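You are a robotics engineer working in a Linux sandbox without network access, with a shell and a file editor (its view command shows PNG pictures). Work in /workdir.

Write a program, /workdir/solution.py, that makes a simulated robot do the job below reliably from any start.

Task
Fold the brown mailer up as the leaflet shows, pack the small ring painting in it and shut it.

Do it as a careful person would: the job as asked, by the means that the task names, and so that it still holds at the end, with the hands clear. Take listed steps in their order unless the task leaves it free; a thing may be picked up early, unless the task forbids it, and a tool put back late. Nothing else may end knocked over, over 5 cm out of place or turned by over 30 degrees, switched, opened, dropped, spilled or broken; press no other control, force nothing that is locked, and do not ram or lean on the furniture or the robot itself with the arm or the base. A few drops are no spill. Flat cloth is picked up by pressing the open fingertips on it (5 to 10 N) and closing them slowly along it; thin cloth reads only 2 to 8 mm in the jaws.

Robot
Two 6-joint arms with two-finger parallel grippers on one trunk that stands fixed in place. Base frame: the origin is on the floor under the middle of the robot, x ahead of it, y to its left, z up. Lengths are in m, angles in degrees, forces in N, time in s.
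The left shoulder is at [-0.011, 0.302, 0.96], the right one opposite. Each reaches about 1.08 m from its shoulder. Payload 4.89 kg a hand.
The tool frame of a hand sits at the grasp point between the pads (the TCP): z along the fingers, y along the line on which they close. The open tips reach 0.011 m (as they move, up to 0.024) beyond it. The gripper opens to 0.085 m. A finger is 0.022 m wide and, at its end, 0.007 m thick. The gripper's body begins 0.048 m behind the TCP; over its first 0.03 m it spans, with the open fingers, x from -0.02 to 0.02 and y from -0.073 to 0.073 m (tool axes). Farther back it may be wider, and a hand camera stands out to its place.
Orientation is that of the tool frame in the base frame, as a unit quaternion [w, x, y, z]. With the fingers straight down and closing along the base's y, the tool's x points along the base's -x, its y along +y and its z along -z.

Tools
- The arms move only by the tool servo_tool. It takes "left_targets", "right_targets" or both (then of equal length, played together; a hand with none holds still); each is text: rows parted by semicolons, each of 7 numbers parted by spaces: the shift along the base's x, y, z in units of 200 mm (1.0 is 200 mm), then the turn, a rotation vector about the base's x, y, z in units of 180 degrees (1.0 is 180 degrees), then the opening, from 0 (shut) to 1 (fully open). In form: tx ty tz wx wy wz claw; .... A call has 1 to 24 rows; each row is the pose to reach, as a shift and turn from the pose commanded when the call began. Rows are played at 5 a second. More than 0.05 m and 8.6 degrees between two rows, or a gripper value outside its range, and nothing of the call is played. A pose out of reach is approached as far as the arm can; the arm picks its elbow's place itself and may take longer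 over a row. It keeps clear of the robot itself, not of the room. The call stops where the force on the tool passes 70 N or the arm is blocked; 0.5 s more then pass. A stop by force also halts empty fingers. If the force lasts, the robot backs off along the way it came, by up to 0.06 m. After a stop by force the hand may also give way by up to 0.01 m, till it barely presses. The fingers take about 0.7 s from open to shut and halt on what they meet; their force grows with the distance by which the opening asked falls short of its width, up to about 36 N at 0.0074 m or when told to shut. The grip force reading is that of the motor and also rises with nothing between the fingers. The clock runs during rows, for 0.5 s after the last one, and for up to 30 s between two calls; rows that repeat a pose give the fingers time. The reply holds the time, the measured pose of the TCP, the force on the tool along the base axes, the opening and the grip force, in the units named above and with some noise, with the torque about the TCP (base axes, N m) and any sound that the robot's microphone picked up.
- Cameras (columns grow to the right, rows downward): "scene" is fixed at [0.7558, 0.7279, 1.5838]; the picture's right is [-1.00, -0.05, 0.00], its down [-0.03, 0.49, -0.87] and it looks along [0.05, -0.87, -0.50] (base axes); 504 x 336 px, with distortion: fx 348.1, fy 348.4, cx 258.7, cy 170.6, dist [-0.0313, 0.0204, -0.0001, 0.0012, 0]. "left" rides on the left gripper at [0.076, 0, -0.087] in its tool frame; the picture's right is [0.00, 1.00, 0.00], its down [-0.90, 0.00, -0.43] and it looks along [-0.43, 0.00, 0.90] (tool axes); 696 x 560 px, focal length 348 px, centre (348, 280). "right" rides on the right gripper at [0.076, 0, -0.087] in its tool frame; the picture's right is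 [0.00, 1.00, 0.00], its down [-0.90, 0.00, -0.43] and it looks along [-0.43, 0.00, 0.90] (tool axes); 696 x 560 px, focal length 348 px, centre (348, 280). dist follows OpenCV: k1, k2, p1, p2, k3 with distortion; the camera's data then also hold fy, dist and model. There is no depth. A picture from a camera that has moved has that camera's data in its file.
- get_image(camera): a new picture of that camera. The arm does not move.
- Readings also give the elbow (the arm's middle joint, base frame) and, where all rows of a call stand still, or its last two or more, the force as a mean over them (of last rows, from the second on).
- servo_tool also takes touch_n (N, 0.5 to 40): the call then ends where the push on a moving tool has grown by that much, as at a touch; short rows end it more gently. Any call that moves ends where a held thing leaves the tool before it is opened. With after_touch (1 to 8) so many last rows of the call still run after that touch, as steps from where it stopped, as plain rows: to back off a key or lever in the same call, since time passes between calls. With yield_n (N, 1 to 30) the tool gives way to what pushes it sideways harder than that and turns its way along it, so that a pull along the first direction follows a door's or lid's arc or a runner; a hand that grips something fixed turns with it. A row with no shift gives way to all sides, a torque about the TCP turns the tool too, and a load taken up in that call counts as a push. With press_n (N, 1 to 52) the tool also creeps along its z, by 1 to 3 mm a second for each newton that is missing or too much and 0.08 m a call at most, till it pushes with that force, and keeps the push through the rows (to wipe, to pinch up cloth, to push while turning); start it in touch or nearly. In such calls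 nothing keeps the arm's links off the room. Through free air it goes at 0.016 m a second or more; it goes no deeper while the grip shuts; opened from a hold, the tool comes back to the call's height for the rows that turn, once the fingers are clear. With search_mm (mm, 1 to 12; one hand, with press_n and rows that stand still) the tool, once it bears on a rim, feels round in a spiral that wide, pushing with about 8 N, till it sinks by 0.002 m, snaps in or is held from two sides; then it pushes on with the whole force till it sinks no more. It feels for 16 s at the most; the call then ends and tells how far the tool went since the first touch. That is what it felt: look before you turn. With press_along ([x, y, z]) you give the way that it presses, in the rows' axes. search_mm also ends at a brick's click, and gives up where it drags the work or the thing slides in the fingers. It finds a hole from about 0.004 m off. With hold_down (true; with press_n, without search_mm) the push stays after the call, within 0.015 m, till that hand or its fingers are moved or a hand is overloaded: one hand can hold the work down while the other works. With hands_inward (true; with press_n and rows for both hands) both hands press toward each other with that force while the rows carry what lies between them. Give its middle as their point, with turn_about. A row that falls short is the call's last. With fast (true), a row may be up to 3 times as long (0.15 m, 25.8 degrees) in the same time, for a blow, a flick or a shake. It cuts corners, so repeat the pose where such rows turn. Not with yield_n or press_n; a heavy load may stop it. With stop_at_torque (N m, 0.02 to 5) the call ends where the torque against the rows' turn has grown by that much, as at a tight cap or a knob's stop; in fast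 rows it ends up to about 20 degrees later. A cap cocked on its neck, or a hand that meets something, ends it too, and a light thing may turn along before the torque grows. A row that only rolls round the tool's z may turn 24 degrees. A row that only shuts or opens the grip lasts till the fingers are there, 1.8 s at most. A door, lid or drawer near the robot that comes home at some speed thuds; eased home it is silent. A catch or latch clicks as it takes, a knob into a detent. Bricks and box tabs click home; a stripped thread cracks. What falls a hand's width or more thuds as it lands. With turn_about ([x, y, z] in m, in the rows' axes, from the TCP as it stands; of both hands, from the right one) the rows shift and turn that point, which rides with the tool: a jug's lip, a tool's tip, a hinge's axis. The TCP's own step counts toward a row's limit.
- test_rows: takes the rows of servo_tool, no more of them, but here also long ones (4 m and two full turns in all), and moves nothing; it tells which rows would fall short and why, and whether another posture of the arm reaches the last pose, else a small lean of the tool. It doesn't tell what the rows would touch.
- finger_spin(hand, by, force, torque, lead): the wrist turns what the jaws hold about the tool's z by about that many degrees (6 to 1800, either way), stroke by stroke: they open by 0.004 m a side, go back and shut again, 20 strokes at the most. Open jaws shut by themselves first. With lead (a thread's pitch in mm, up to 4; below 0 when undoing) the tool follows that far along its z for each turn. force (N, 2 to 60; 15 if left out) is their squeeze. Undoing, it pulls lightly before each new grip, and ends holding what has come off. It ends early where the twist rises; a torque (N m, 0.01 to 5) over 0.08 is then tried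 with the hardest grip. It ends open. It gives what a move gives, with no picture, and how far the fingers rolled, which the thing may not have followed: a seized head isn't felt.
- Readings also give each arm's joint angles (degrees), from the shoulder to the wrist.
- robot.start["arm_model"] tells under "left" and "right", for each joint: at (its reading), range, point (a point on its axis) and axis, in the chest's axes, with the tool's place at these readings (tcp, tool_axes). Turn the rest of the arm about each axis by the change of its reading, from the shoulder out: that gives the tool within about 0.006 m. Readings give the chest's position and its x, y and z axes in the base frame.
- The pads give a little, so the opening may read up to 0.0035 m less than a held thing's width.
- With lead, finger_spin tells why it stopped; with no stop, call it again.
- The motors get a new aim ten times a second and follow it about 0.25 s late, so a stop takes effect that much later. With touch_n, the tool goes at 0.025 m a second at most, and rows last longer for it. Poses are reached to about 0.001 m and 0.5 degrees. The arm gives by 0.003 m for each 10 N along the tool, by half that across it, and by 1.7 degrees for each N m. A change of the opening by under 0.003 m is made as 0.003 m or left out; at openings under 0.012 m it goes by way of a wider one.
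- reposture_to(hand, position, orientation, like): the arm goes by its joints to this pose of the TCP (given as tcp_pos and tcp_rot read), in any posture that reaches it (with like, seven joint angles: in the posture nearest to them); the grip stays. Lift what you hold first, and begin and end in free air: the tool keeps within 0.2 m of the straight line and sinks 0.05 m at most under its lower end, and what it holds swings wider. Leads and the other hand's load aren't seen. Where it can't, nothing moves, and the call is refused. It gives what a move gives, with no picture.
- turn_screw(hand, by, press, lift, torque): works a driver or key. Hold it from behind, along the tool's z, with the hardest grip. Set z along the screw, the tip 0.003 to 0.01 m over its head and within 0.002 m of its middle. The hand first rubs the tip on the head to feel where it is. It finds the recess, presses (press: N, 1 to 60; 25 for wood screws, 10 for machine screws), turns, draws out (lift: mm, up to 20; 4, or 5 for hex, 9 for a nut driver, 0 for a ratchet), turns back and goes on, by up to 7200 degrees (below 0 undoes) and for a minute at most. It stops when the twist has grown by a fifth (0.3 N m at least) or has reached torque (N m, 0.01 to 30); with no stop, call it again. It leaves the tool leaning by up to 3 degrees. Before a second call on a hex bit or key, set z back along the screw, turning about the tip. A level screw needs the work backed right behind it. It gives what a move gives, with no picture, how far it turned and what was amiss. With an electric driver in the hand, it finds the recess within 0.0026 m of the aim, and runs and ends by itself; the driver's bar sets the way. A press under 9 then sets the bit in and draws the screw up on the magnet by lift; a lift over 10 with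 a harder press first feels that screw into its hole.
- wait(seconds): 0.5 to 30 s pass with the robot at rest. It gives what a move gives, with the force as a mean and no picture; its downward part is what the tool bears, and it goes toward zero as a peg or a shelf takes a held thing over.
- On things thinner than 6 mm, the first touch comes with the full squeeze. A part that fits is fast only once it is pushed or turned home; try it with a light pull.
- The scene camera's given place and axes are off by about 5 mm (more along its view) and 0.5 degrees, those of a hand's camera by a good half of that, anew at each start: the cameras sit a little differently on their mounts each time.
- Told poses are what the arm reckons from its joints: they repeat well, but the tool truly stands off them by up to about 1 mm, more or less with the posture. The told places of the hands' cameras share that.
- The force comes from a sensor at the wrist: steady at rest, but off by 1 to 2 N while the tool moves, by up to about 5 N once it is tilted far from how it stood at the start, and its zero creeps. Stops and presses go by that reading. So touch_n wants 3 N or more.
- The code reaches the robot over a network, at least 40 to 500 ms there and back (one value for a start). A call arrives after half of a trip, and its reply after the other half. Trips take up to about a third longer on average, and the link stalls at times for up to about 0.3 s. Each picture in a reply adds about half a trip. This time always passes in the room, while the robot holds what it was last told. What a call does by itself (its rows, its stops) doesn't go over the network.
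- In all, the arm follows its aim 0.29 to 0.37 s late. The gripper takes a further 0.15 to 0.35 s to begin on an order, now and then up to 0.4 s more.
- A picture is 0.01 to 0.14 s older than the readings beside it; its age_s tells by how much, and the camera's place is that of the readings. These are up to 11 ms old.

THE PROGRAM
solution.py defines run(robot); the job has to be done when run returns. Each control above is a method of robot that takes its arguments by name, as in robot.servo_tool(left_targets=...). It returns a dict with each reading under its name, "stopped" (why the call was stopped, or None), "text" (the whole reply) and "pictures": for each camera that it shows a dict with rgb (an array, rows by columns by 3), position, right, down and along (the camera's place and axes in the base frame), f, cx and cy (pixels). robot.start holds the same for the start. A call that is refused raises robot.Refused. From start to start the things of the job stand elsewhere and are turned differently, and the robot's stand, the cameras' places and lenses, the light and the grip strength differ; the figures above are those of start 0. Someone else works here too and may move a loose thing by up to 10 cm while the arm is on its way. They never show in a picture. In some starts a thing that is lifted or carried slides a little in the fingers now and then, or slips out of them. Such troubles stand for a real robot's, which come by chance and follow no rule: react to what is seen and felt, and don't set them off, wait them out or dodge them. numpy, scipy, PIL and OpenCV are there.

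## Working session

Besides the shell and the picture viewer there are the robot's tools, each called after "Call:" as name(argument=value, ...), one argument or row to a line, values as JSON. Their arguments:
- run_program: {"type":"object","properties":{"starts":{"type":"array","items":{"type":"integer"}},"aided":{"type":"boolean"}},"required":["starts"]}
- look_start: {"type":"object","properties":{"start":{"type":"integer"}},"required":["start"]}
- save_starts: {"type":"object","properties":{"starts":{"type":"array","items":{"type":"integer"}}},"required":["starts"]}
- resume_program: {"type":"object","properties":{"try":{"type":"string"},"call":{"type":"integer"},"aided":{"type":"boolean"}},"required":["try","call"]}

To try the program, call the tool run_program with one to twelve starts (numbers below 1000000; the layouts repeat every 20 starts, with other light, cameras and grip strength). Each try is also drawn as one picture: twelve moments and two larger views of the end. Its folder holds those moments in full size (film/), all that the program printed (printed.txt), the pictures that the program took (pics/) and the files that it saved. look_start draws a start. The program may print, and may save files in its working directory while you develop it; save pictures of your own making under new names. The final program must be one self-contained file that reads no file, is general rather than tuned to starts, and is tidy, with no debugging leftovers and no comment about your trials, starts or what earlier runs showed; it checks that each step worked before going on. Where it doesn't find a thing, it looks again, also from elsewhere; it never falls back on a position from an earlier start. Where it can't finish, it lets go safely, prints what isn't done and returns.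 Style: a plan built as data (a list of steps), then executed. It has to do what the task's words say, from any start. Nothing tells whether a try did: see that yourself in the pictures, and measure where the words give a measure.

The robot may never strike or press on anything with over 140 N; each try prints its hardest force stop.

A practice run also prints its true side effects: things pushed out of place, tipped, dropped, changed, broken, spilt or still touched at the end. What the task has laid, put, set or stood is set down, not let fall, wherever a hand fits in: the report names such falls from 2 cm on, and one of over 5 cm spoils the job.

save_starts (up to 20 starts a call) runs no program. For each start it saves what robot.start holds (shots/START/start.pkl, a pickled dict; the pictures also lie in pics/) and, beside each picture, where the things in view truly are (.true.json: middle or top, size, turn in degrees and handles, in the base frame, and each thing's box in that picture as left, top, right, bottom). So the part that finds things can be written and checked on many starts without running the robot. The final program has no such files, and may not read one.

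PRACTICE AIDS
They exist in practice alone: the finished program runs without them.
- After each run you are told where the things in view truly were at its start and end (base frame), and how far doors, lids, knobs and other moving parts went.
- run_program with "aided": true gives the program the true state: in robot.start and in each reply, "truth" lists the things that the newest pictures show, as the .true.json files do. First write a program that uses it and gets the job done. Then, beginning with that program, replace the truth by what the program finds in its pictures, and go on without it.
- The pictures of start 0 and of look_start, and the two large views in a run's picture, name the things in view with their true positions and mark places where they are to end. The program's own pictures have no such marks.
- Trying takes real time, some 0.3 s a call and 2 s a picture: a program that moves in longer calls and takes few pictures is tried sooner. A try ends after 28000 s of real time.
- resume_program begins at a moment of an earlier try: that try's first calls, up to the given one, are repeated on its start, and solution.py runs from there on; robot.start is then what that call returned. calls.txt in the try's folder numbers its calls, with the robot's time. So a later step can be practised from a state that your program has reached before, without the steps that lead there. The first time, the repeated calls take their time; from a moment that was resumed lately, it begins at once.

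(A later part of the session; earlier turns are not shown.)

```bash
cd /workdir && for f in e16 e17 e18 e19; do echo "#### $f"; cat exp/$f.py; done; for r in 022 023 024 025 026 027 028; do echo "## $r"; cut -c1-190 runs/${r}_start*/printed.txt | grep -v '^  ' | tail -14; done
```

```text
#### e16
def run(robot):
    w=setup(robot,2); E=w.E; L=w.L; side=1
    L.pose=opened(L.pose,45)
    box=seebox(w,'left'); S=lambda *a,**k: side_pose(box,side,*a,**k)
    L.play(densify(L.pose,[S(95,16,90,45)],0.008)); say(L,'down',box); seebox(w,'left')
    L.play([S(95,16,90,o) for o in (40,35,30,25)]); say(L,'closing',box); seebox(w,'left')
    L.play([S(95,16,90,o) for o in (21,17,13)]); say(L,'closing',box); print(L.reply['text'])
    L.play([S(95,16,90,o) for o in (9,9,9)]); say(L,'closed',box); seebox(w,'left'); print(L.reply['text'])
    L.grip(30); say(L,'opened',box); L.rise(70); seebox(w,'left')
#### e17
def run(robot):
    w=setup(robot,2); E=w.E; L=w.L; side=1
    L.pose=opened(L.pose,9)
    box=seebox(w,'left'); S=lambda *a,**k: side_pose(box,side,*a,**k)
    say(L,'start',box)
    L.play([opened(L.pose,5)]*3); say(L,'tight',box); print(L.read('grip_force'))
    for i in range(5):
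        L.play([moved(L.pose,-UP*2*MM)]*2); say(L,'down',box); print({k:v for k,v in L.reply.items() if 'sound' in k or 'heard' in k}, L.read('grip_force'))
        seebox(w,'left')
    print(L.reply['text'])
    L.grip(30); say(L,'opened',box); L.rise(70); seebox(w,'left')
#### e18
def run(robot):
    w=setup(robot,2); E=w.E; L=w.L; side=1
    L.pose=opened(L.pose,0)
    goal=Frame(E.at(0,91),E.yaw-90); box=seebox(w)
    hold_any(w,box,(-180,0),[0*UP,0.2*box.v],[-box.u,box.v,-box.v])
    box=goal
    L.move(*[ear_pose(box,side,-1,a,lift=1.5*sind(min(a,90))) for a in np.linspace(0,126,17)]); say(L,'126',box)
    for a in (133,140,145,150,155,160):
        L.move(ear_pose(box,side,-1,a,lift=0.5),settle=2); say(L,'at %d'%a,box); print(L.read('wrist_torque')@box.axes)
    seebox(w,'left'); seebox(w)
    robot.wait(seconds=5)
    L.move(*[ear_pose(box,side,-1,a,lift=1.0) for a in np.linspace(160,92,10)[1:]]); say(L,'back',box)
    L.grip(25); say(L,'open',box)
    L.move(ear_pose(box,side,-1,92,25,back=60)); say(L,'out',box)
#### e19
def run(robot):
    w=setup(robot,2); E=w.E; L=w.L; R=w.R; side=1
    L.pose=opened(L.pose,9); R.pose=opened(R.pose,0)
    box=seebox(w,'left')
    L.move(moved(L.pose,UP*1*MM))
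    R.rise(15); R.rise(80); say(R,'up',box)
    ax=R.pose[1]
    P=lambda v,z: tip_pose(box.at(-45,v,z),ax,0)
    R.move(P(-90,100),P(-90,38)); say(R,'front',box)
    for v in (-80,-77,-75,-73,-71):
        R.move(P(v,38)); say(R,'push',box)
    R.move(P(-90,38),P(-90,100)); say(R,'off',box); seebox(w,'left')
    best=None
    for cam in (box.u,-box.u,UP):
        ax=tool_axes(-box.v*cosd(40)-UP*sind(40),cam)
        P=lambda v,z: tip_pose(box.at(30,v,z),ax,0)
        rows,room=R.route(P(130,280),before=[moved(R.pose,UP*0.2)],after=[P(130,80),P(85,38)]); print(room)
        if room>0: break
    R.move(*rows); say(R,'back',box)
    for v in (76,73,71,69,67):
        R.move(P(v,38)); say(R,'push',box); print(R.reply['text'][:200] if 'click' in R.reply['text'] else '')
    seebox(w,'left')
    for i in range(3):
        L.play([moved(L.pose,-UP*2*MM)]*2); say(L,'down',box);print(L.reply['text'][:200] if 'click' in L.reply['text'] else '')
    R.move(P(100,60)); seebox(w,'left')
    L.grip(30); say(L,'opened',box); L.rise(70); seebox(w,'left')
## 022
right_tcp_rot: [-0.042, 0.919, -0.381, -0.093]
right_ft_force: [-1.4, -0.1, 21.9]
right_mean force: [-1.38, -0.25, 21.92]
right_still pressing with: 22
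right_wrist_torque: [0.11, -0.04, 0.01]
right_gripper_width: 0.0
right_grip_force: 14.2
right_joint angles: [-0.6, 35.4, 0.0, 71.9, 99.2, 81.5, -136.2]
right_elbow: [0.306, -0.415, 1.3059]
left joints allow a turn about the tool's z of: [70.0, -270.0]
chest position: [-0.0005, 0.0001, 0.96]
chest axes: [[1.0, 0.0, 0.0007], [0.0, 1.0, -0.0003], [-0.0007, 0.0003, 1.0]]
opened     t154 l tip [89.9 -8.5 19.3] w30.0 F [-1.3  0.5  1.3] back 82, front 82, R back ear 89, R front ear 89, R inner 109, R outer 89, R top 53 ([0.692, -0.219, 0.912], 135.0, 0)  
box [-2.6 96.7  0. ] rel -89.4 back 80, front 81, R back ear 81, R front ear 80, R inner 68, R outer 52, R top 32 ([0.692, -0.219, 0.912], 135.0, 0)
## 023
right_tcp_pos: [0.7468, -0.257, 0.9388]
right_tcp_rot: [-0.043, 0.919, -0.381, -0.092]
right_ft_force: [-0.5, -0.8, 21.5]
right_still pressing with: 22
right_wrist_torque: [0.14, -0.06, 0.0]
right_gripper_width: 0.0
right_grip_force: 14.6
right_joint angles: [-0.6, 35.5, 0.0, 71.9, 99.3, 81.5, -136.2]
right_elbow: [0.307, -0.4149, 1.3061]
left joints allow a turn about the tool's z of: [70.0, -270.0]
chest position: [-0.0007, 0.0004, 0.9599]
chest axes: [[1.0, 0.0, 0.001], [0.0, 1.0, -0.0003], [-0.001, 0.0003, 1.0]]
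opened     t165 l tip [90.5 -8.4 14.8] w30.7 F [-1.3 -0.2  1.6] back 83, front 83, R back ear 89, R front ear 89, R inner 111, R outer 89, R top 54 ([0.692, -0.219, 0.912], 135.0, 0)  
box [-2.8 96.8  0. ] rel -89.4 back 80, front 81, R back ear 81, R front ear 80, R inner 70, R outer 52, R top 33 ([0.692, -0.219, 0.912], 135.0, 0)
## 024
box [-0.7 92.   0. ] rel -89.7  ([0.687, -0.217, 0.913], 135.0, 0)
Traceback (most recent call last):
<run_path>.Trouble: the right arm cannot reach where it is needed
## 025
[ 0.4231  0.131  -0.06  ]
at 145     t59 l tip [116.9 -43.3  17.6] w5.6 F [ 5.3 -3.8  4.2] front 138, L front ear -5, L inner 2, L outer -4, R outer -6, R top -2 ([0.687, -0.218, 0.914], 135.0, 1)  
[ 0.6563  0.1542 -0.19  ]
at 150     t61 l tip [116.8 -42.2  16.6] w8.1 F [ 6.1 -3.6  6.1] front 138, L front ear -5, L inner 4, L outer -8, L top 2, R inner -2, R outer -8, R top -3 ([0.686, -0.219, 0.915], 135.0, 2
[ 0.8052  0.106  -0.16  ]
at 155     t62 l tip [116.9 -41.2  15.6] w10.4 F [ 7.  -4.5  9. ] front 138, L front ear -6, L inner 5, L outer -11, L top 3, R inner -3, R outer -9, R top -4 ([0.686, -0.22, 0.916], 136.0, 
[ 0.734  0.162 -0.31 ]
at 160     t64 l tip [116.6 -40.4  14.5] w13.3 F [ 5.4 -4.4 10.7] front 139, L front ear -6, L inner 7, L outer -15, L top 4, R inner -4, R outer -10, R top -4 ([0.686, -0.221, 0.917], 136.0
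[ 0.5723  0.0545 -0.16  ]
box [ 2.8 93.6  0. ] rel -88.6 front 138, L front ear -6, L inner 7, L outer -15, L top 4, R inner -4, R outer -10, R top -4 ([0.686, -0.221, 0.917], 136.0, 4)
box [ 2.8 93.6  0. ] rel -88.6 front 138, L front ear -6, L outer -15, R inner -4, R outer -10, R top -4 ([0.686, -0.221, 0.917], 136.0, 4)
back       t73 l tip [116.3 -60.1  25.6] w3.0 F [ 4.4  1.2 -1.6] front 92, L outer -4, R inner -2, R outer -2, R top -2 ([0.688, -0.219, 0.915], 135.0, 1)  
open       t75 l tip [115.7 -60.5  25.6] w24.8 F [ 2.1  1.3 -1.2] front 82, L outer -4, R outer -2 ([0.688, -0.219, 0.914], 135.0, 1)  
out        t76 l tip [168.1 -59.1  54.9] w24.8 F [ 0.8  1.3 -1.1] front 82, L outer -4, R outer -2 ([0.688, -0.219, 0.914], 135.0, 1)  
## 026
up         t155 r tip [-60.2 -11.6  88.5] w0.0 F [-0.8  0.9 -0.6] back 82, front 82, R back ear 90, R front ear 90, R inner 119, R outer 90, R top 59 ([0.692, -0.219, 0.913], 135.0, 1)  
front      t157 r tip [-44.5 -89.8  27.8] w0.0 F [-1.2  0.9  0.1] back 83, front 83, R back ear 90, R front ear 90, R inner 119, R outer 90, R top 59 ([0.692, -0.22, 0.913], 135.0, 1)  
push       t158 r tip [-44.5 -80.3  27.8] w0.0 F [-1.6 -1.   0.4] back 83, front 83, R back ear 90, R front ear 90, R inner 119, R outer 90, R top 60 ([0.691, -0.221, 0.913], 134.0, 1)  
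push       t159 r tip [-44.6 -76.6  27.7] w0.0 F [-1.8 -0.6 -0.2] back 83, front 83, R back ear 90, R front ear 90, R inner 119, R outer 90, R top 60 ([0.689, -0.222, 0.913], 133.0, 1)  
push       t160 r tip [-44.4 -74.5  27.8] w0.0 F [-2.1 -1.2 -0.2] back 83, front 83, R back ear 90, R front ear 90, R inner 119, R outer 90, R top 60 ([0.688, -0.223, 0.913], 132.0, 1)  
push       t161 r tip [-44.8 -73.3  28. ] w0.0 F [-1.9 -0.9  0.2] back 83, front 83, R back ear 90, R front ear 90, R inner 119, R outer 90, R top 60 ([0.687, -0.223, 0.913], 131.0, 1)  
push       t162 r tip [-44.7 -70.9  27.7] w0.0 F [-2.1 -1.1  0.1] back 83, front 83, R back ear 90, R front ear 90, R inner 119, R outer 90, R top 61 ([0.686, -0.224, 0.913], 130.0, 1)  
off        t164 r tip [-44.3 -89.4  89.1] w0.0 F [-1.2  0.6 -0.5] back 83, front 83, R back ear 90, R front ear 90, R inner 119, R outer 90, R top 61 ([0.691, -0.22, 0.912], 134.0, 0)  
box [-1.5 96.4  0. ] rel -90.4 back 83, front 83, R back ear 90, R front ear 90, R inner 119, R outer 90, R top 61 ([0.691, -0.22, 0.912], 134.0, 0)
-inf
-inf
-inf
Traceback (most recent call last):
TypeError: <run_path>.Hand.move() argument after * must be an iterable, not NoneType
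## 027
box [-2.2 96.2  0. ] rel -89.3 back 80, front 81, R outer -2 ([0.691, -0.219, 0.912], 135.0, 0)
hold       t92 l tip [62.2  0.3  4.3] w0.0 F [ 2.2  0.8 12. ] back 80, front 81, R outer -2 ([0.691, -0.22, 0.912], 135.0, 0)  
Traceback (most recent call last):
<run_path>.Trouble: the right arm cannot reach where it is needed
## 028
box [-2.2 96.2  0. ] rel -89.3 back 80, front 81, R outer -2 ([0.691, -0.219, 0.912], 135.0, 0)
hold       t92 l tip [62.2  0.1  4.3] w0.0 F [ 2.1  0.7 11.5] back 80, front 81, R outer -2 ([0.691, -0.22, 0.912], 135.0, 0)  
[ 68.1305 254.6623 238.4   ]
ear        t100 r tip [-66.4  27.2  15.2] w0.0 F [-3.6  2.2  0.9] back 77, front 81, L back ear 137, R outer -2 ([0.692, -0.22, 0.912], 135.0, 0)  
Traceback (most recent call last):
<run_path>.Trouble: the right hand was stopped (right hand out of reach, approached as far as the arm can: row 3 (row 3: joint 3 at its end (1 is at the shoulder); short by 0.026 m and 0.0 d
```

```bash
cd /workdir && for r in 029 030 031 041; do echo "## $r"; cut -c1-220 runs/${r}_start*/printed.txt | grep -v '^  ' | tail -22; done; cat exp/e30.py
```

```text
## 029
box [-2.2 96.2  0. ] rel -89.3 back 80, front 81, R outer -2 ([0.691, -0.219, 0.912], 135.0, 0)
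hold       t92 l tip [62.3  0.6  4.3] w0.0 F [ 1.7  0.6 10.4] back 80, front 81, R outer -2 ([0.691, -0.22, 0.912], 135.0, 0)  
[ 68.1305 254.6623 238.4   ]
ear        t101 r tip [-66.4  26.8  14.7] w0.0 F [-3.7  2.3  0.6] back 76, front 81, L back ear 137, R outer -2 ([0.692, -0.22, 0.912], 135.0, 0)  
ear out    t105 r tip [-125.7   27.5   15.1] w0.0 F [-3.   2.8  1.3] back 75, front 81, L back ear 78, R outer -2 ([0.692, -0.22, 0.912], 135.0, 0)  
ear        t114 r tip [-67.2 -26.1  26.3] w0.0 F [-1.6  1.   0. ] back 75, front 80, L back ear 78, L front ear 138, R outer -2 ([0.691, -0.22, 0.912], 135.0, 0)  
ear out    t118 r tip [-126.9  -26.7   26.1] w0.0 F [-1.1  0.5 -0.4] back 75, front 78, L back ear 78, L front ear 77, R outer -2 ([0.691, -0.22, 0.912], 135.0, 0)  
box [-1.8 96.7  0. ] rel -89.4 back 75, front 78, L back ear 78, L front ear 77, R outer -2 ([0.691, -0.22, 0.912], 135.0, 0)
on ears    t124 r tip [-96.   -0.4  52.1] w44.4 F [-1.3  0.1  0.6] back 76, front 79, L back ear 78, L front ear 77, R outer -2 ([0.691, -0.22, 0.912], 135.0, 0) {'stopped in row 1 (right hand)': "the force on the tool c
box [-1.8 96.7  0. ] rel -89.4 back 76, front 79, L back ear 78, L front ear 77, R outer -2 ([0.691, -0.22, 0.912], 135.0, 0)
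52.0903157737983
drag       t126 r tip [-88.6   0.5  51.4] w41.1 F [-2.2  0.9  3.4] back 78, front 80, L back ear 86, L front ear 81, R outer -2 ([0.691, -0.22, 0.912], 135.0, 0)  
drag       t127 r tip [-80.6   0.2  50.4] w41.4 F [-1.7  0.9  3.7] back 79, front 81, L back ear 96, L front ear 92, R outer -2 ([0.691, -0.22, 0.912], 135.0, 0)  
drag       t129 r tip [-72.    0.5  47.9] w44.4 F [-1.7  0.9  3.5] back 82, front 85, L back ear 107, L front ear 102, R outer -2 ([0.691, -0.22, 0.912], 135.0, 0)  
drag       t131 r tip [-66.3   0.4  46.8] w47.7 F [-1.6  1.1  4.2] back 84, front 86, L back ear 115, L front ear 111, R outer -2 ([0.691, -0.22, 0.912], 135.0, 0)  
pressed    t134 r tip [-66.7  -0.1  38.7] w50.0 F [-1.  -0.3 10.4] back 92, front 92, L back ear 113, L front ear 110, lid -8, R outer -2 ([0.691, -0.22, 0.912], 135.0, 0)  
box [-1.8 96.7  0. ] rel -89.4 back 92, front 92, L back ear 113, L front ear 110, lid -8, R outer -2 ([0.691, -0.22, 0.912], 135.0, 0)
box [-2.  96.9  0. ] rel -89.5 back 90, front 92, L back ear 102, L front ear 104, lid -5, R outer -2 ([0.692, -0.22, 0.913], 135.0, 0)
box [-2.  96.9  0. ] rel -89.5 back 90, front 92, L back ear 102, L front ear 104, lid -5, R outer -2 ([0.692, -0.22, 0.913], 135.0, 0)
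## 030
box [-1.8 96.7  0. ] rel -89.4 back 75, front 78, L back ear 78, L front ear 77, R outer -2 ([0.691, -0.22, 0.912], 135.0, 0)
on ears    t125 r tip [-91.9  -0.6  56.5] w80.3 F [-0.9 -0.1  0.1] back 76, front 78, L back ear 78, L front ear 77, R outer -2 ([0.692, -0.22, 0.912], 135.0, 0) {'stopped in row 1 (right hand)': "the force on the tool c
box [-1.9 96.8  0. ] rel -89.4 back 76, front 78, L back ear 78, L front ear 77, R outer -2 ([0.692, -0.22, 0.912], 135.0, 0)
56.40031428619774
drag       t127 r tip [-87.9   0.9  55.6] w77.0 F [-2.   0.7  3.5] back 78, front 80, L back ear 85, L front ear 80, R outer -2 ([0.692, -0.22, 0.912], 135.0, 0)  
drag       t129 r tip [-83.    0.8  54.7] w74.7 F [-1.9  0.6  4.1] back 79, front 81, L back ear 93, L front ear 88, R outer -2 ([0.692, -0.22, 0.912], 135.0, 0)  
drag       t130 r tip [-78.5   0.5  53. ] w75.5 F [-2.4  0.9  5.2] back 83, front 84, L back ear 99, L front ear 95, R outer -2 ([0.691, -0.22, 0.912], 135.0, 0)  
drag       t131 r tip [-73.3   0.2  51.9] w75.9 F [-3.2  0.4  7.1] back 84, front 86, L back ear 108, L front ear 104, lid -2, R outer -2 ([0.691, -0.22, 0.912], 135.0, 0)  
box [-1.8 96.7  0. ] rel -89.4 back 84, front 86, L back ear 108, L front ear 105, lid -2, R outer -2 ([0.691, -0.22, 0.912], 135.0, 0)
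pressed    t139 r tip [-72.9   0.5  49. ] w77.0 F [-1.2 -0.8 17. ] back 88, front 91, L back ear 109, L front ear 105, lid -10, R outer -2 ([0.691, -0.22, 0.912], 135.0, 0)  
box [-1.8 96.7  0. ] rel -89.4 back 88, front 91, L back ear 109, L front ear 105, lid -10, R outer -2 ([0.691, -0.22, 0.912], 135.0, 0)
box [-1.8 96.7  0. ] rel -89.4 back 88, front 91, L back ear 109, L front ear 104, lid -10, R outer -2 ([0.691, -0.22, 0.912], 135.0, 0)
alone      t142 r tip [-73.    0.2  48.8] w77.0 F [-1.1 -1.  17. ] back 88, front 91, L back ear 109, L front ear 104, lid -10, R outer -2 ([0.691, -0.22, 0.912], 135.0, 0)  
## 031
box [-1.8 96.7  0. ] rel -89.4 back 88, front 91, L back ear 109, L front ear 104, lid -10, R outer -2 ([0.691, -0.22, 0.912], 135.0, 0)
ear top    t150 l tip [62.4 27.4 12.8] w0.0 F [ 1.8  0.9 -0.7] back 88, front 91, L back ear 108, L front ear 104, lid -11, R back ear 145, R outer -2 ([0.692, -0.22, 0.913], 135.0, 0)  
ear out    t154 l tip [186.7  27.5  12.9] w0.0 F [ 0.7  1.4 -0.7] back 88, front 91, L back ear 108, L front ear 104, lid -11, R back ear 81, R outer -2 ([0.691, -0.22, 0.912], 135.0, 0)  
ear top    t160 l tip [ 62.1 -26.7  13.5] w0.0 F [ 2.2  1.8 -0.6] back 88, front 92, L back ear 107, L front ear 100, lid -11, R back ear 81, R front ear 151, R outer -2 ([0.689, -0.221, 0.912], 137.0, 0)  
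ear out    t164 l tip [187.2 -26.5  13.4] w0.0 F [ 0.8  1.3 -0.5] back 89, front 92, L back ear 107, L front ear 100, lid -12, R front ear 85, R outer -2 ([0.689, -0.221, 0.912], 137.0, 0)  
box [ 0.5 95.5  0. ] rel -87.6 back 89, front 92, L back ear 107, L front ear 100, lid -12, R back ear 81, R front ear 85, R outer -2 ([0.689, -0.221, 0.912], 137.0, 0)
under      t168 l tip [134.4  -9.  -24.4] w0.0 F [ 2.   1.8 -0.7] back 90, front 92, L back ear 108, L front ear 100, lid -12, R back ear 81, R front ear 85, R outer 3 ([0.689, -0.221, 0.912], 137.0, 0)  
outer      t171 l tip [94.4 -8.8 42. ] w0.0 F [ 3.7  1.4 -0.4] back 89, front 92, L back ear 109, L front ear 101, lid -12, R back ear 90, R front ear 90, R outer 88 ([0.689, -0.221, 0.914], 137.0, 1)  
half       t174 l tip [79.2 -8.9 55.8] w46.2 F [ 3.3 -0.3  1.8] back 90, front 92, L back ear 109, L front ear 101, lid -13, R back ear 90, R front ear 90, R inner 12, R outer 90, R top 51 ([0.69, -0.221, 0.912], 136.0, 
3/4        t176 l tip [73.8 -8.7 49.8] w47.4 F [ 2.1 -0.4  3.3] back 90, front 92, L back ear 109, L front ear 101, lid -13, R back ear 90, R front ear 90, R inner 21, R outer 90, R top 69 ([0.69, -0.221, 0.912], 136.0, 
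vertical   t178 l tip [73.  -8.6 42.3] w47.7 F [1.6 0.8 5.4] back 90, front 92, L back ear 109, L front ear 101, lid -13, R back ear 90, R front ear 90, R inner 41, R outer 90, R top 71 ([0.69, -0.221, 0.912], 136.0, 0) 
box [ 0.2 96.1  0. ] rel -88.2 back 90, front 92, L back ear 109, L front ear 101, R back ear 90, R front ear 90, R inner 41, R outer 90, R top 71 ([0.69, -0.221, 0.912], 136.0, 0)
down       t180 l tip [71.6 -8.6 17.2] w44.8 F [-0.6  0.3  1.9] back 90, front 92, L back ear 109, L front ear 101, R back ear 90, R front ear 90, R inner 38, R outer 90, R top 98 ([0.69, -0.221, 0.912], 136.0, 0)  
box [ 0.4 96.3  0. ] rel -88.3 back 90, front 92, L back ear 109, L front ear 101, lid -13, R back ear 90, R front ear 90, R inner 38, R outer 90, R top 98 ([0.69, -0.221, 0.912], 136.0, 0)
closing    t184 l tip [82.4 -8.7 16.9] w24.4 F [-1.7 -0.1  2.6] back 90, front 92, L back ear 109, L front ear 101, lid -13, R back ear 90, R front ear 90, R inner 60, R outer 90, R top 99 ([0.689, -0.221, 0.912], 136.0,
box [ 0.5 96.1  0. ] rel -88.3 back 90, front 92, L back ear 109, L front ear 101, lid -13, R back ear 90, R front ear 90, R inner 60, R outer 90, R top 99 ([0.689, -0.221, 0.912], 136.0, 0)
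closing    t185 l tip [86.3 -7.4 16.9] w19.6 F [-6.5  0.6  2.6] back 90, front 91, L back ear 107, L front ear 98, lid -12, R back ear 90, R front ear 90, R inner 79, R outer 89, R top 86 ([0.688, -0.221, 0.912], 137.0, 
closed     t188 l tip [89.1 -7.3 17.7] w14.1 F [-6.3  1.5  2.8] back 90, front 92, L back ear 107, L front ear 98, lid -12, R back ear 90, R front ear 90, R inner 102, R outer 89, R top 72 ([0.688, -0.221, 0.912], 137.0,
box [ 1.2 94.8  0. ] rel -87.5 back 90, front 92, L back ear 107, L front ear 98, lid -12, R back ear 90, R front ear 90, R inner 102, R outer 89, R top 72 ([0.688, -0.221, 0.912], 137.0, 0)
opened     t190 l tip [89.3 -7.3 18.3] w30.3 F [-0.9  0.1  0.6] back 90, front 92, L back ear 107, L front ear 98, R back ear 90, R front ear 90, R inner 104, R outer 90, R top 70 ([0.688, -0.221, 0.913], 137.0, 0)  
box [ 1.4 94.7  0. ] rel -87.4 back 90, front 92, L back ear 107, L front ear 98, R back ear 90, R front ear 90, R inner 104, R outer 90, R top 71 ([0.688, -0.221, 0.913], 137.0, 0)
## 041
box [ 0.5 95.8  0. ] rel -88.5 back 86, front 89, R front ear 90, R inner 102, R outer 90, R top 77 ([0.689, -0.221, 0.912], 136.0, 0)
press      t220 l tip [86.5 -7.5 59.1] w0.0 F [-0.3  0.1  1.3] back 86, front 89, R front ear 90, R inner 101, R outer 90, R top 78 ([0.689, -0.221, 0.913], 136.0, 0)  

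press      t221 l tip [86.7 -7.7 57.5] w0.0 F [-0.4  0.   1.8] back 86, front 89, R front ear 90, R inner 100, R outer 90, R top 79 ([0.689, -0.221, 0.912], 136.0, 0)  

press      t223 l tip [86.6 -7.7 57.1] w0.0 F [-0.3  0.5  4.6] back 86, front 89, R front ear 90, R inner 99, R outer 90, R top 81 ([0.689, -0.221, 0.912], 136.0, 0) {'heard': 'click, click'} 

left joints allow a turn about the tool's z of: [70.0, -270.0]
chest position: [-0.0001, 0.0, 0.9598]
chest axes: [[1.0, 0.0, 0.0001], [0.0, 1.0, -0.0001], [-0.0001, 0.0001, 1.0]]
heard: click, click
press      t224 l tip [86.5 -7.7 57. ] w0.0 F [0.2 0.2 7.8] back 86, front 89, R front ear 90, R inner 99, R outer 90, R top 81 ([0.689, -0.221, 0.912], 136.0, 0)  

press      t225 l tip [86.4 -7.7 57.1] w0.0 F [-0.1  0.6 11.9] back 86, front 89, R front ear 90, R inner 99, R outer 90, R top 81 ([0.689, -0.221, 0.912], 136.0, 0)  

press      t227 l tip [85.9 -7.7 56.6] w0.0 F [-0.2  0.4 14.7] back 86, front 89, R front ear 90, R inner 95, R outer 90, R top 84 ([0.689, -0.221, 0.912], 136.0, 0)  

press      t228 l tip [85.5 -7.8 56. ] w0.0 F [-0.8  0.3 17.3] back 86, front 89, R front ear 90, R inner 92, R outer 90, R top 89 ([0.689, -0.221, 0.912], 136.0, 0)  

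box [ 2.9 95.4  0. ] rel -88.4 back 87, front 89, R front ear 90, R inner 90, R outer 89, R top 89 ([0.687, -0.222, 0.913], 136.0, 0)
def run(robot):
    ONLY.append("right"); w=setup(robot,2); E=w.E; L=w.L; R=w.R; side=1
    box=seebox(w,'left'); L.pose=opened(L.pose,0); R.pose=opened(R.pose,74)
    S=lambda *a,**k: side_pose(box,side,*a,**k)
    L.move(S(87,66,90,0),settle=2)
    for z in (59,57,55,53,51,49,47):
        L.move(S(87,z,90,0),settle=1); say(L,'press',box); print(L.reply['text'][-200:] if 'sound' in L.reply['text'] or 'click' in L.reply['text'] else '')
    L.rise(40); seebox(w,'left')
```

```bash
cd /workdir && for r in 002 003 004 005 006 007 008 009 010 011 012 013 014; do echo "## $r $(ls -d runs/${r}_*)"; grep -v '^  ' runs/${r}_start*/printed.txt | cut -c1-170 | head -9; done 2>&1 | head -130; ls runs/058_start2 runs/058_start2/pics | head -30
```

```text
## 002 runs/002_start0
right err [-12.2  -1.1   1.3] 0.8 F [1.4, -0.1, 1.1] None t 2.5 [-0.4, 52.6, 0.0, 3.6, 40.8, 90.0, -0.5]
taken dict_keys(['stopped', 'text', 'taken', 'truth', 'pictures'])
t: 2.5
left_tcp_pos: [0.3817, 0.0687, 1.2163]
left_tcp_rot: [0.0, 0.0, 1.0, 0.001]
left_ft_force: [0.3, 0.5, 0.9]
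left_wrist_torque: [-0.07, 0.05, 0.01]
left_gripper_width: 0.0851
left_grip_force: 0.1
## 003 runs/003_start9
left err [-0.4  0.5 -0.5] 0.2 F [-0.1, 0.0, 1.7] None t 3.7 [4.9, 32.2, 0.0, 82.4, 127.1, 46.1, 108.1] 
left err [ 0.  -0.1  0.2] 0.1 F [0.1, 0.1, 2.2] None t 5.0 [4.9, 35.9, 0.0, 85.7, 134.4, 46.1, 108.2] 
left err [0.3 0.2 9.8] 0.1 F [-0.6, 0.1, 3.0] stopped in row 1 (left hand): the force on the tool changed by as much as was asked; the commanded pose now lies on the row'
t: 6.8
left_tcp_pos: [0.751, 0.0579, 0.9383]
left_tcp_rot: [0.253, 0.697, -0.604, 0.291]
left_ft_force: [-0.6, 0.1, 3.0]
left_wrist_torque: [0.17, -0.03, 0.11]
left_gripper_width: 0.0
## 004 runs/004_start9
left err [-0.4 -0.  -0.6] 0.2 F [-0.1, 0.0, 1.8] None t 3.7 [7.8, 40.0, 0.0, 70.1, 125.3, 46.7, 112.0] 
left err [-0.5  0.2  0.3] 0.2 F [-0.1, 0.2, 2.4] None t 5.0 [7.8, 43.5, 0.0, 73.9, 133.0, 46.7, 112.0] 
left err [-0.3  0.4 10.3] 0.1 F [1.0, -0.4, 2.9] stopped in row 1 (left hand): the force on the tool changed by as much as was asked; the commanded pose now lies on the r
left err [-0.2  0.3 -0.6] 0.7 F [-5.3, 1.1, 20.3] None t 8.4 [7.7, 44.1, 0.0, 74.4, 134.3, 46.2, 111.9] 
right err [-0.5  0.1  0.2] 0.2 F [0.3, -0.3, 0.4] None t 10.6 [16.9, 24.5, 0.0, 78.8, 103.1, 90.1, -17.0] 
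right err [-0.5 -0.6  0.9] 0.2 F [-0.1, -0.4, 0.1] None t 12.0 [16.9, 27.3, 0.0, 85.2, 112.5, 90.2, -17.0] 
right err [-1.1 -0.2  5.2] 0.2 F [0.0, -0.6, 0.6] stopped in row 1 (right hand): the force on the tool changed by as much as was asked; the commanded pose now lies on the
touch z 0.9109832192447006
(-130, 0) tip [  30.7 -129.7    0.5] F [ 0.09 -0.22  0.25] {} ([0.745, -0.001, 0.912], -56.0, 0) 
## 005 runs/005_start9
touch z 0.9109832192447006
(-130, 0) tip [  29.9 -129.9   -0.3] F [ 0.17 -0.53  1.25] {} ([0.745, -0.001, 0.912], -56.0, 0) 
(np.float64(-122.0), np.float64(0.0)) tip [  30.1 -125.2   -0.1] F [  1.11 -10.5    3.11] {} ([0.745, -0.001, 0.912], -56.0, 0) 
(np.float64(-115.36825748732971), np.float64(24.749999999999996)) tip [  30.7 -118.2   23.1] F [  1.23 -13.4   -0.39] {'front wall': 25.4, 'right outer wall': 0.6} ([0.74
(-140, 26) tip [  30.3 -139.8   25.2] F [ 0.19 -0.01  0.06] {'front wall': 6.5, 'right outer wall': 0.6} ([0.747, 0.0, 0.912], -56.0, 0) 
(-140, 0.5) tip [  30.2 -139.9   -0.1] F [0.15 0.32 0.16] {'front wall': 6.5, 'right outer wall': 0.6} ([0.747, 0.0, 0.912], -56.0, 0) 
(-120, 0.5) tip [  30.5 -122.5   -0.2] F [ 0.21 -8.06  3.04] {'front wall': 5.9, 'right outer wall': 0.6} ([0.747, 0.0, 0.912], -56.0, 0) 
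(-112, 0.5) tip [  30.9 -117.5   -0.1] F [  1.11 -22.21   5.63] {'front wall': 5.8} ([0.751, 0.003, 0.912], -56.0, 0) 
(-105, 3) tip [  30.5 -111.3    1.2] F [  1.77 -23.92   2.55] {'front wall': 6.7} ([0.755, 0.006, 0.912], -55.0, 0) 
## 006 runs/006_start9
[-122.6    0.2] tip [  30.1 -124.8    0.3] F [ 0.55 -7.25  1.24] {'front wall': 7.0, 'right outer wall': 0.6} ([0.747, 0.0, 0.912], -56.0, 0) 
[-111.2   26.5] tip [  30.4 -114.7   27.1] F [  0.17 -12.45   3.16] {'front wall': 38.3, 'right outer wall': 0.6} ([0.747, 0.0, 0.912], -56.0, 0) 
[-100   25] tip [  29.7 -101.7   26.2] F [ 0.5  -8.85  4.87] {'front wall': 57.9, 'right outer wall': 0.6} ([0.747, 0.0, 0.912], -56.0, 0) 
[-140   25] tip [  29.8 -139.4   25.1] F [ 0.13 -0.18  0.5 ] {'front wall': 26.7, 'right outer wall': 0.6} ([0.747, 0.0, 0.912], -56.0, 0) 
[-140   15] tip [  30.  -140.1   15.1] F [0.08 0.09 0.24] {'front wall': 26.7, 'right outer wall': 0.6} ([0.747, 0.0, 0.912], -56.0, 0) 
[-100   22] tip [  30.6 -100.9   23.4] F [ 0.31 -8.69  5.19] {'front wall': 55.3} ([0.749, 0.001, 0.912], -56.0, 0) 
[-90  25] tip [ 29.9 -91.   26. ] F [ 0.1  -5.79  3.11] {'front wall': 67.7} ([0.749, 0.001, 0.912], -56.0, 0) 
[-140   25] tip [  29.7 -139.7   24.7] F [ 0.32 -0.38  0.14] {'front wall': 32.6} ([0.749, 0.001, 0.912], -56.0, 0) 
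[-110   22] tip [  29.7 -110.5   22.6] F [ 0.2  -4.84  3.09] {'front wall': 41.1} ([0.749, 0.001, 0.912], -56.0, 0) 
## 007 runs/007_start9
[-38  35] tip [ 50.6 -38.4  36. ] F [ 0.51 -4.48  1.93] {'front wall': 135.7, 'right front ear': -2.5, 'left front ear': -2.5} ([0.749, 0.001, 0.912], -56.0, 0) 
{'front wall': 135.6, 'right front ear': -2.5, 'left front ear': -2.5} ([0.749, 0.001, 0.912], -56.0, 0)
[-110   35] tip [  50.3 -109.8   35.6] F [ 0.18 -0.2   0.07] {'front wall': 80.4, 'right front ear': -1.2, 'left front ear': -1.2} ([0.749, 0.001, 0.912], -56.0, 0) 
[-33  22] tip [ 50.8 -36.6  26. ] F [  0.61 -18.14   9.92] {'front wall': 146.5, 'right front ear': -26.3, 'left front ear': -26.3} ([0.749, 0.001, 0.912], -56.0, 0) 
[-110   35] tip [  49.9 -110.3   35.8] F [ 0.23 -0.3   0.43] {'front wall': 83.5, 'right front ear': -9.5, 'left front ear': -9.5} ([0.749, 0.001, 0.912], -56.0, 0) 
[-33  12] tip [ 50.6 -33.2  20.7] F [  0.71 -12.86  19.3 ] {'right front ear': -54.7, 'front wall': 154.6, 'left front ear': -54.7} ([0.749, 0.001, 0.912], -56.0, 0) 
[-33   8] tip [ 50.5 -31.8  16.7] F [ 0.81 -3.97 14.73] {'right front ear': -75.2, 'front wall': 160.1, 'left front ear': -75.2} ([0.749, 0.001, 0.912], -56.0, 0) 
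[-33   6] tip [ 50.5 -31.7  16.3] F [ 0.24 -2.5  18.3 ] {'right front ear': -77.3, 'front wall': 160.6, 'left front ear': -77.3} ([0.749, 0.001, 0.912], -56.0, 0) 
[-110   35] tip [  50.  -110.3   35.9] F [ 0.46 -0.23 -0.04] {'right front ear': -40.5, 'front wall': 93.5, 'left front ear': -40.5} ([0.749, 0.001, 0.912], -56.0, 0) 
## 008 runs/008_start2
/workdir/runs/008_start2 ['.link', 'solution.py', 'printed.txt', 'pics'] True
left err [-0.3 -0.1  0.2] 0.2 F [-1.8, 0.1, -0.6] None t 6.5 [21.5, -9.7, 0.0, 99.5, 119.3, 49.1, -49.3] 
(array([ 0.4497, -0.2704,  1.1499]), array([[-0.0057, -1.    , -0.0028],
(array([ 0.4497, -0.2704,  1.15  ]), array([[-1.   , -0.002,  0.004],
right err [ 0.6 -0.3 -0.2] 0.1 F [-0.1, -0.7, 0.2] None t 21.3 [-1.3, 28.0, 0.0, 74.1, 102.1, 90.0, 40.8] 
right err [ 0.3 -0.2  0.2] 0.1 F [0.3, -0.4, 0.1] None t 22.6 [-1.3, 31.2, 0.0, 81.4, 112.7, 90.0, 40.8] 
right err [-0.2 -0.4  8.7] 0.1 F [-0.3, 0.1, 1.3] stopped in row 1 (right hand): the force on the tool changed by as much as was asked; the commanded pose now lies on the
right err [ 0.   0.  -0.3] 0.1 F [-1.8, -0.1, 10.4] None t 26.0 [-1.2, 31.5, 0.0, 82.0, 113.7, 90.1, 40.9] 
{} ([0.745, -0.301, 0.912], -132.0, 0)
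## 009 runs/009_start2
{} ([0.745, -0.301, 0.912], -132.0, 0)
75 2.585392781943585
85 2.385392781943607
87 0.18539278194351638
89 2.285392781943507
right err [ 0.2  0.3 -0.1] 0.0 F [1.8, -1.3, -0.7] None t 74.1 [3.5, 41.4, 0.0, 56.6, 62.6, 119.9, 145.2] 
## 010 runs/010_start2
box [ 16.6 192.    0. ] rel 3.5  ([0.745, -0.301, 0.913], -132.0, 0)
chosen 1 -1 False
above      t7 r tip [96.  -0.1 16.6] w70.3 F [-0.3  1.7 -0.4]  ([0.745, -0.301, 0.913], -132.0, 0)  
touch      t8 r tip [95.7  0.   6.8] w70.3 F [-0.3  1.4  0.5]  ([0.745, -0.301, 0.913], -132.0, 0) {'stopped in row 1 (right hand)': "the force on the tool changed by as 
sunk to 0.395258621372907
carry      t14 r tip [198.3 187.1   8.7] w70.7 F [-1.1 -2.4  3.8]  ([0.686, -0.315, 0.912], -121.0, 0)  
carry      t19 r tip [ 50.2 235.6   8.5] w70.7 F [ 2.3 -0.8  4.6]  ([0.72, -0.308, 0.912], -112.0, 0)  
carry      t23 r tip [-17.   81.4   9. ] w70.7 F [1.8 1.1 3.9]  ([0.711, -0.282, 0.913], -115.0, 0)  
box [ 28.  154.9   0. ] rel 20.3  ([0.711, -0.282, 0.913], -115.0, 0)
## 011 runs/011_start2
box [ 16.8 192.    0. ] rel 3.4  ([0.745, -0.301, 0.913], -132.0, 0)
press      t10 r tip [95.3  0.5  6.4] w70.7 F [-0.1  1.8  4.1]  ([0.745, -0.301, 0.913], -132.0, 0)  
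-u slow    t13 r tip [93.8  1.5  8.1] w70.3 F [3.2 1.3 4.4]  ([0.767, -0.285, 0.912], -136.0, 0)  
+u slow    t15 r tip [100.2  -0.4   8.6] w71.0 F [-4.6  1.4  5.9]  ([0.75, -0.298, 0.912], -134.0, 0)  
-v slow    t18 r tip [101.1 -14.2   9.2] w71.0 F [-0.4  3.6  4.9]  ([0.739, -0.288, 0.912], -134.0, 0)  
+v slow    t20 r tip [102.1   3.    8.4] w71.0 F [-0.2 -1.   5.4]  ([0.747, -0.295, 0.912], -134.0, 0)  
turn+      t24 r tip [105.5  21.    8.8] w71.0 F [-2.9 -0.8  4.8]  ([0.743, -0.308, 0.913], -126.0, 0)  
turn-      t27 r tip [103.8   7.3   8.9] w70.7 F [1.1 2.8 4.9]  ([0.752, -0.294, 0.912], -136.0, 0)  
-v fast    t29 r tip [107.7 -26.1   8.4] w71.0 F [-0.4  3.9  5.6]  ([0.74, -0.278, 0.913], -139.0, 0)  
## 012 runs/012_start2
box [ 16.8 192.    0. ] rel 3.4  ([0.745, -0.301, 0.913], -132.0, 0)
still      t10 r tip [95.7  0.3  6.9] w70.3 F [-0.3  1.8 -0.2]  ([0.745, -0.301, 0.913], -132.0, 0)  
-u slow    t13 r tip [86.4  1.1  8.8] w70.3 F [2.3 1.9 4.6]  ([0.76, -0.288, 0.912], -134.0, 0)  
+u slow    t16 r tip [96.2 -0.7  7.2] w70.3 F [-2.1  1.9  1.7]  ([0.745, -0.3, 0.912], -132.0, 0)  
-v slow    t18 r tip [96.6 -7.8  7.8] w70.7 F [-1.1  3.2  1.7]  ([0.731, -0.288, 0.913], -135.0, 0)  
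+v slow    t21 r tip [95.2  3.9  7.4] w69.9 F [-0.3  1.2 -0.2]  ([0.739, -0.299, 0.913], -132.0, 0)  
turn+      t24 r tip [99.5 15.6  8.8] w70.7 F [-2.9 -0.7  4.8]  ([0.74, -0.314, 0.912], -124.0, 0)  
turn-      t27 r tip [96.5 -0.9  7.7] w70.3 F [-0.3  1.9  0.7]  ([0.748, -0.3, 0.913], -132.0, 0)  
-v fast    t29 r tip [ 98.4 -15.4   8.2] w71.0 F [-0.2  3.6  2.7]  ([0.721, -0.275, 0.913], -137.0, 0)  
## 013 runs/013_start2
box [ 16.8 192.    0. ] rel 3.4  ([0.745, -0.301, 0.913], -132.0, 0)
above      t12 r tip [225.6  20.    8.1] w50.3 F [ 0.2  0.5 -0.5]  ([0.745, -0.301, 0.913], -132.0, 0)  
table      t14 r tip [225.7  19.9  -0.2] w50.3 F [-0.4  0.2  0.7]  ([0.745, -0.301, 0.913], -132.0, 0) {'stopped in row 1 (right hand)': "the force on the tool changed by
hover      t16 r tip [226.   19.9   1. ] w50.3 F [ 0.1  0.1 -0.2]  ([0.745, -0.301, 0.913], -132.0, 0)  
-u slow    t18 r tip [215.1  20.3   0.6] w50.3 F [ 0.7 -0.2  0.4]  ([0.746, -0.3, 0.913], -132.0, 0)  
-u slow    t20 r tip [215.6  20.1   0.5] w50.3 F [0.8 0.3 0. ]  ([0.753, -0.292, 0.913], -132.0, 0)  
-u slow    t23 r tip [216.3  22.9   0.7] w50.0 F [ 1.6  0.3 -0.2]  ([0.78, -0.273, 0.912], -135.0, 0)  
-u fast    t25 r tip [207.4  23.1   2.8] w50.7 F [3.6 1.1 5.2]  ([0.805, -0.268, 0.913], -139.0, 0)  
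## 014 runs/014_start2
box [ 16.8 192.    0. ] rel 3.4  ([0.745, -0.301, 0.913], -132.0, 0)
card       t15 r tip [ 0.4 20.2  2.6] w85.1 F [0.2 0.2 0.8]  ([0.745, -0.301, 0.912], -132.0, 0) {'stopped in row 1 (right hand)': "the force on the tool changed by as mu
slow 8     t20 r tip [-0.1 10.7  2.7] w85.5 F [0.4 4.4 8. ]  ([0.711, -0.265, 0.912], -133.0, 0)  
mid 8      t24 r tip [ 2.4 34.6  2.5] w85.8 F [ 0.4 -2.8  4.6]  ([0.736, -0.289, 0.912], -133.0, 0)  
fast 8     t27 r tip [35.8 33.1  2.3] w86.6 F [-3.1  0.4  7.8]  ([0.718, -0.307, 0.912], -132.0, 0)  
mid 8      t30 r tip [ 4.2 33.3  2.4] w85.8 F [ 4.4 -0.5  8.8]  ([0.737, -0.29, 0.912], -133.0, 0)  
slow 20    t35 r tip [ 5.7 29.   1.4] w88.1 F [ 1.4  9.  19.6]  ([0.704, -0.251, 0.912], -133.0, 0)  
mid 20     t39 r tip [ 7.6 36.6  0.9] w88.1 F [ 0.2 -9.  17.9]  ([0.736, -0.282, 0.912], -132.0, 0)  
fast 20    t42 r tip [16.4 36.8  3.2] w85.5 F [ 3.8 -1.1  6.4]  ([0.722, -0.3, 0.912], -132.0, 0) {'stopped in row 2 (right hand)': 'the held thing left the tool; the com
runs/058_start2:
calls.txt
film
film.png
pics
printed.txt
solution.py

runs/058_start2/pics:
310_left.json
310_left.png
311_left.json
311_left.png
329_left.json
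329_left.png
330_right.json
330_right.png
```

```bash
cd /workdir && for r in 014 015 016 017 018 019 020; do echo "## $r $(ls -d runs/${r}_*)"; grep -v '^  ' runs/${r}_start*/printed.txt | cut -c1-150 | tail -9; done 2>&1 | head -80; cat exp/e10.py exp/e11.py | head -50; cat runs/058_start2/pics/310_left.json | head -c 900
```

```text
## 014 runs/014_start2
mid 8      t30 r tip [ 4.2 33.3  2.4] w85.8 F [ 4.4 -0.5  8.8]  ([0.737, -0.29, 0.912], -133.0, 0)  
slow 20    t35 r tip [ 5.7 29.   1.4] w88.1 F [ 1.4  9.  19.6]  ([0.704, -0.251, 0.912], -133.0, 0)  
mid 20     t39 r tip [ 7.6 36.6  0.9] w88.1 F [ 0.2 -9.  17.9]  ([0.736, -0.282, 0.912], -132.0, 0)  
fast 20    t42 r tip [16.4 36.8  3.2] w85.5 F [ 3.8 -1.1  6.4]  ([0.722, -0.3, 0.912], -132.0, 0) {'stopped in row 2 (right hand)': 'the held thing le
mid 20     t46 r tip [-1.1 34.5  2.2] w85.8 F [10.1 -1.2 18.8]  ([0.756, -0.272, 0.912], -135.0, 0)  
slow 35    t51 r tip [ 0.7 29.   1. ] w88.1 F [ 1.2 18.9 35.4]  ([0.728, -0.235, 0.912], -137.0, 0)  
mid 35     t54 r tip [ 0.1 28.9  1.3] w87.7 F [ 0.5 -1.4  4.2]  ([0.728, -0.235, 0.912], -137.0, 0) {'stops so far': '1, the hardest at 70 N', 'stoppe
fast 35    t57 r tip [16.8 30.1  0.8] w85.5 F [-17.5  -0.1  35.5]  ([0.704, -0.259, 0.912], -137.0, 0) {'stops so far': '1, the hardest at 70 N'} 
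mid 35     t60 r tip [11.8 29.8  1.8] w87.3 F [ 1.2 -0.7  5.6]  ([0.704, -0.26, 0.912], -137.0, 0) {'stops so far': '2, the hardest at 70 N', 'stopped
## 015 runs/015_start2
box [ 16.6 192.    0. ] rel 3.5  ([0.745, -0.301, 0.913], -132.0, 0)
drag       t13 r tip [40.2 72.3  2.1] w0.0 F [-0.4  7.9 15.2]  ([0.657, -0.234, 0.912], -132.0, 0)  
drag       t14 r tip [47.8 41.8  2.3] w0.0 F [-2.3  9.  17.2]  ([0.638, -0.221, 0.913], -132.0, 0)  
drag       t16 r tip [50.5 35.3  2.3] w0.0 F [-3.4  8.2 16.8]  ([0.633, -0.219, 0.913], -132.0, 0)  
box [39.9 53.7  0. ] rel 3.5  ([0.632, -0.219, 0.913], -132.0, 0)
Traceback (most recent call last):
<run_path>.Trouble: the left arm cannot reach where it is needed
## 016 runs/016_start2
box [39.9 53.7  0. ] rel 3.5  ([0.632, -0.219, 0.913], -132.0, 0)
Traceback (most recent call last):
<run_path>.Trouble: the left hand was stopped (left hand out of reach, approached as far as the arm can: row 14 (row 14: the arm would meet the other 
## 017 runs/017_start2
box [ 1.3 97.8  0. ] rel -90.4 front 78 ([0.69, -0.223, 0.913], 134.0, 0)
at ear     t69 l tip [117.3  85.7   1.3] w40.0 F [ 1.6  0.9 -0.9] front 78 ([0.69, -0.223, 0.913], 134.0, 0)  
pinched    t71 l tip [115.8  84.7   1.7] w3.0 F [1.5 1.  0.6] front 78 ([0.69, -0.223, 0.913], 134.0, 1)  
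top        t76 l tip [115.9  45.8  20.5] w3.3 F [1.6 2.5 0.4] back 131, front 77 ([0.69, -0.224, 0.913], 134.0, 0)  
back       t91 l tip [116.3  65.1  26. ] w3.0 F [ 1.5  1.  -0.9] back 82, front 77 ([0.69, -0.224, 0.913], 134.0, 0)  
open       t93 l tip [116.5  65.1  26.2] w24.8 F [ 1.2  1.2 -1.1] back 75, front 77 ([0.69, -0.224, 0.912], 134.0, 0)  
out        t94 l tip [167.8  69.   54.4] w24.8 F [ 1.   1.6 -1.3] back 75, front 77 ([0.69, -0.224, 0.912], 134.0, 0)  
box [ 2.  98.5  0. ] rel -90.4 back 75, front 77 ([0.69, -0.224, 0.912], 134.0, 0)
box [ 2.  98.5  0. ] rel -90.4 back 75, front 77 ([0.69, -0.224, 0.912], 134.0, 0)
## 018 runs/018_start2
box [ 2.  98.5  0. ] rel -90.4 back 75, front 77 ([0.69, -0.224, 0.912], 134.0, 0)
hold       t104 r tip [-59.8 -12.    2.1] w0.0 F [ 1.4  3.4 16.8] back 75, front 77 ([0.69, -0.224, 0.912], 134.0, 0)  
box [ 2.  98.6  0. ] rel -90.4 back 75, front 77 ([0.69, -0.224, 0.912], 134.0, 0)
Traceback (most recent call last):
<run_path>.Trouble: the left arm cannot reach where it is needed
## 019 runs/019_start2
open       t134 l tip [95.5 -7.8 60.6] w45.1 F [ 3.5  1.5 -1.3] back 71, front 74, R back ear 89, R front ear 89, R inner 2, R outer 88, R top 2 ([0.6
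half       t137 l tip [80.  -7.9 55.9] w45.1 F [3.3 0.8 2. ] back 69, front 72, R back ear 117, R front ear 122, R inner 13, R outer 98, R top 34 ([0.
box [ 1.3 99.2  0. ] rel -90.4 back 69, front 71, R back ear 117, R front ear 122, R inner 13, R outer 98, R top 34 ([0.691, -0.224, 0.912], 134.0, 0)
vertical   t140 l tip [73.3 -7.9 43.4] w51.1 F [-0.   1.1  7.5] back 66, front 69, R back ear 100, R front ear 93, R inner 69, R outer 90, R top 23 ([
box [ 1.3 99.2  0. ] rel -90.4 back 66, front 69, R back ear 100, R front ear 93, R inner 69, R outer 90, R top 23 ([0.691, -0.224, 0.912], 134.0, 0)
down       t143 l tip [73.3 -7.9 22.3] w59.2 F [0.1 0.7 6.6] back 66, front 69, R back ear 98, R front ear 92, R inner 70, R outer 90, R top 23 ([0.69
box [ 1.3 99.2  0. ] rel -90.4 back 66, front 69, R back ear 98, R front ear 92, R inner 70, R outer 90, R top 23 ([0.691, -0.224, 0.912], 134.0, 0)
Traceback (most recent call last):
<run_path>.Trouble: the left hand was stopped (stopped in row 4 (left hand): the held thing left the tool; the commanded pose is now the measured one)
## 020 runs/020_start2
rest       t108 l tip [116.3 -62.9  26.1] w30.0 F [ 0.9  1.6 -0.6] front 78 ([0.684, -0.214, 0.913], 135.0, 0)  
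top 142    t113 l tip [116.6 -43.4  19.3] w3.7 F [2.8 0.7 3.1] back 2, front 138, L front ear -3, R front ear -3, R outer -3 ([0.685, -0.214, 0.918], 
rest       t128 l tip [116.8 -62.7  25.8] w30.0 F [ 1.2  1.5 -0.7] front 82, R outer -2 ([0.685, -0.214, 0.913], 136.0, 0)  
top 150    t133 l tip [116.7 -41.2  16.8] w5.6 F [4.7 0.6 4.2] back 3, front 141, L front ear -7, R front ear -8, R outer -2 ([0.69, -0.214, 0.925], 1
rest       t149 l tip [116.3 -62.8  26.4] w30.0 F [ 1.1  1.2 -0.9] front 85, R outer -2 ([0.689, -0.214, 0.913], 137.0, 0)  
box [-4. 91.  0.] rel -87.6 front 88, R front ear -2, R outer -2 ([0.689, -0.214, 0.913], 137.0, 0)
top 157    t154 l tip [117.2 -39.9  15.3] w8.1 F [ 6.3 -0.9  6.2] back 4, front 141, L front ear -7, R front ear -8, R outer -2 ([0.691, -0.214, 0.931
rest       t170 l tip [116.1 -63.3  26.5] w30.0 F [ 1.1  1.6 -0.8] front 85, L front ear -10, R front ear -8 ([0.698, -0.214, 0.913], 141.0, 0)  
box [-11.5  96.4   0. ] rel -83.3 front 88, L front ear -10, R front ear -7 ([0.698, -0.213, 0.913], 141.0, 0)
def run(robot):
    w=setup(robot,2); E=w.E
    box=seebox(w)
    C=E.at(100,135)
    d=wrap(E.yaw+180-box.yaw)
    st=[Frame(C,box.yaw).shifted(0,-58),Frame(C,box.yaw+d).shifted(0,-58),Frame(E.at(80,81.5),box.yaw+d)]
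    carry(w,w.R,box,st)
    seebox(w); seebox(w,'right')
def run(robot):
    w=setup(robot,2); E=w.E; h=w.R
    box=seebox(w,'right')
    h.pose=opened(h.pose,70); h.rise(40)
    ax=tool_axes(-UP,-box.v)
    h.travel(tip_pose(box.at(0,20,50),ax,85),after=[tip_pose(box.at(0,20,9),ax,85)])
    h.touch(tip_pose(box.at(0,20,-3),ax,85),4); say(h,'card',box)
    def go(tag,du,dv,step,press):
        b=truebox(h.reply); p0=h.measured(0)[0]
        h.play([h.pose]*4,press_n=press,press_along=[0,0,-1],hold_down=True)
        h.play(densify(h.pose,[moved(h.pose,MM*(du*E.u+dv*E.v))],step),press_n=press,press_along=[0,0,-1],hold_down=True); say(h,tag,truebox(h.reply))
        print('    hand',((h.measured(0)[0]-p0)@E.axes*1000).round(1),'box',((truebox(h.reply).origin-b.origin)@E.axes*1000).round(1))
    for press in (8,20,35):
        go('slow %d'%press,0,-60,0.005,press)
        go('mid %d'%press,0,60,0.012,press)
        go('fast %d'%press,60,0,0.03,press)
        go('mid %d'%press,-60,0,0.012,press)
{"position": [0.5073, -0.0012, 1.0537], "right": [0.9696, 0.2449, -0.0018], "down": [0.1392, -0.545, 0.8268], "along": [0.2014, -0.8019, -0.5625], "f": 347.5, "cx": 348.0, "cy": 280.0, "age_s": 0.089}
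```

```bash
cd /workdir && ls shots/0 shots/0/pics && ./py mont.py v/all_right.png 5 0.55 0 0 696 560 $(for k in $(seq 0 19); do echo shots/$k/pics/000_right.png; done) && ./py mont.py v/all_left.png 5 0.45 0 0 696 560 $(for k in $(seq 0 19); do echo shots/$k/pics/000_left.png; done); cat mont.py
```

```text
shots/0:
pics
start.pkl

shots/0/pics:
000_left.json
000_left.png
000_left.true.json
000_right.json
000_right.png
000_right.true.json
000_scene.json
000_scene.png
000_scene.true.json
import sys,cv2,numpy as np,glob
# mont.py out cols scale x0 y0 x1 y1 files...
out,cols,sc=sys.argv[1],int(sys.argv[2]),float(sys.argv[3]); x0,y0,x1,y1=map(int,sys.argv[4:8])
ims=[]
for f in sys.argv[8:]:
    a=cv2.imread(f)[y0:y1,x0:x1]; a=np.clip(a*min(2.2,200/np.percentile(a,95)),0,255).astype(np.uint8)
    a=cv2.resize(a,None,fx=sc,fy=sc,interpolation=cv2.INTER_CUBIC if sc>1 else cv2.INTER_AREA)
    cv2.putText(a,f.split('/')[-1][:-4],(4,14),0,0.5,(0,255,0),1); ims.append(a)
h=max(a.shape[0] for a in ims); wd=max(a.shape[1] for a in ims)
ims=[cv2.copyMakeBorder(a,0,h-a.shape[0],0,wd-a.shape[1],0) for a in ims]
while len(ims)%cols: ims.append(ims[0]*0)
cv2.imwrite(out,np.vstack([np.hstack(ims[i:i+cols]) for i in range(0,len(ims),cols)]))
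```

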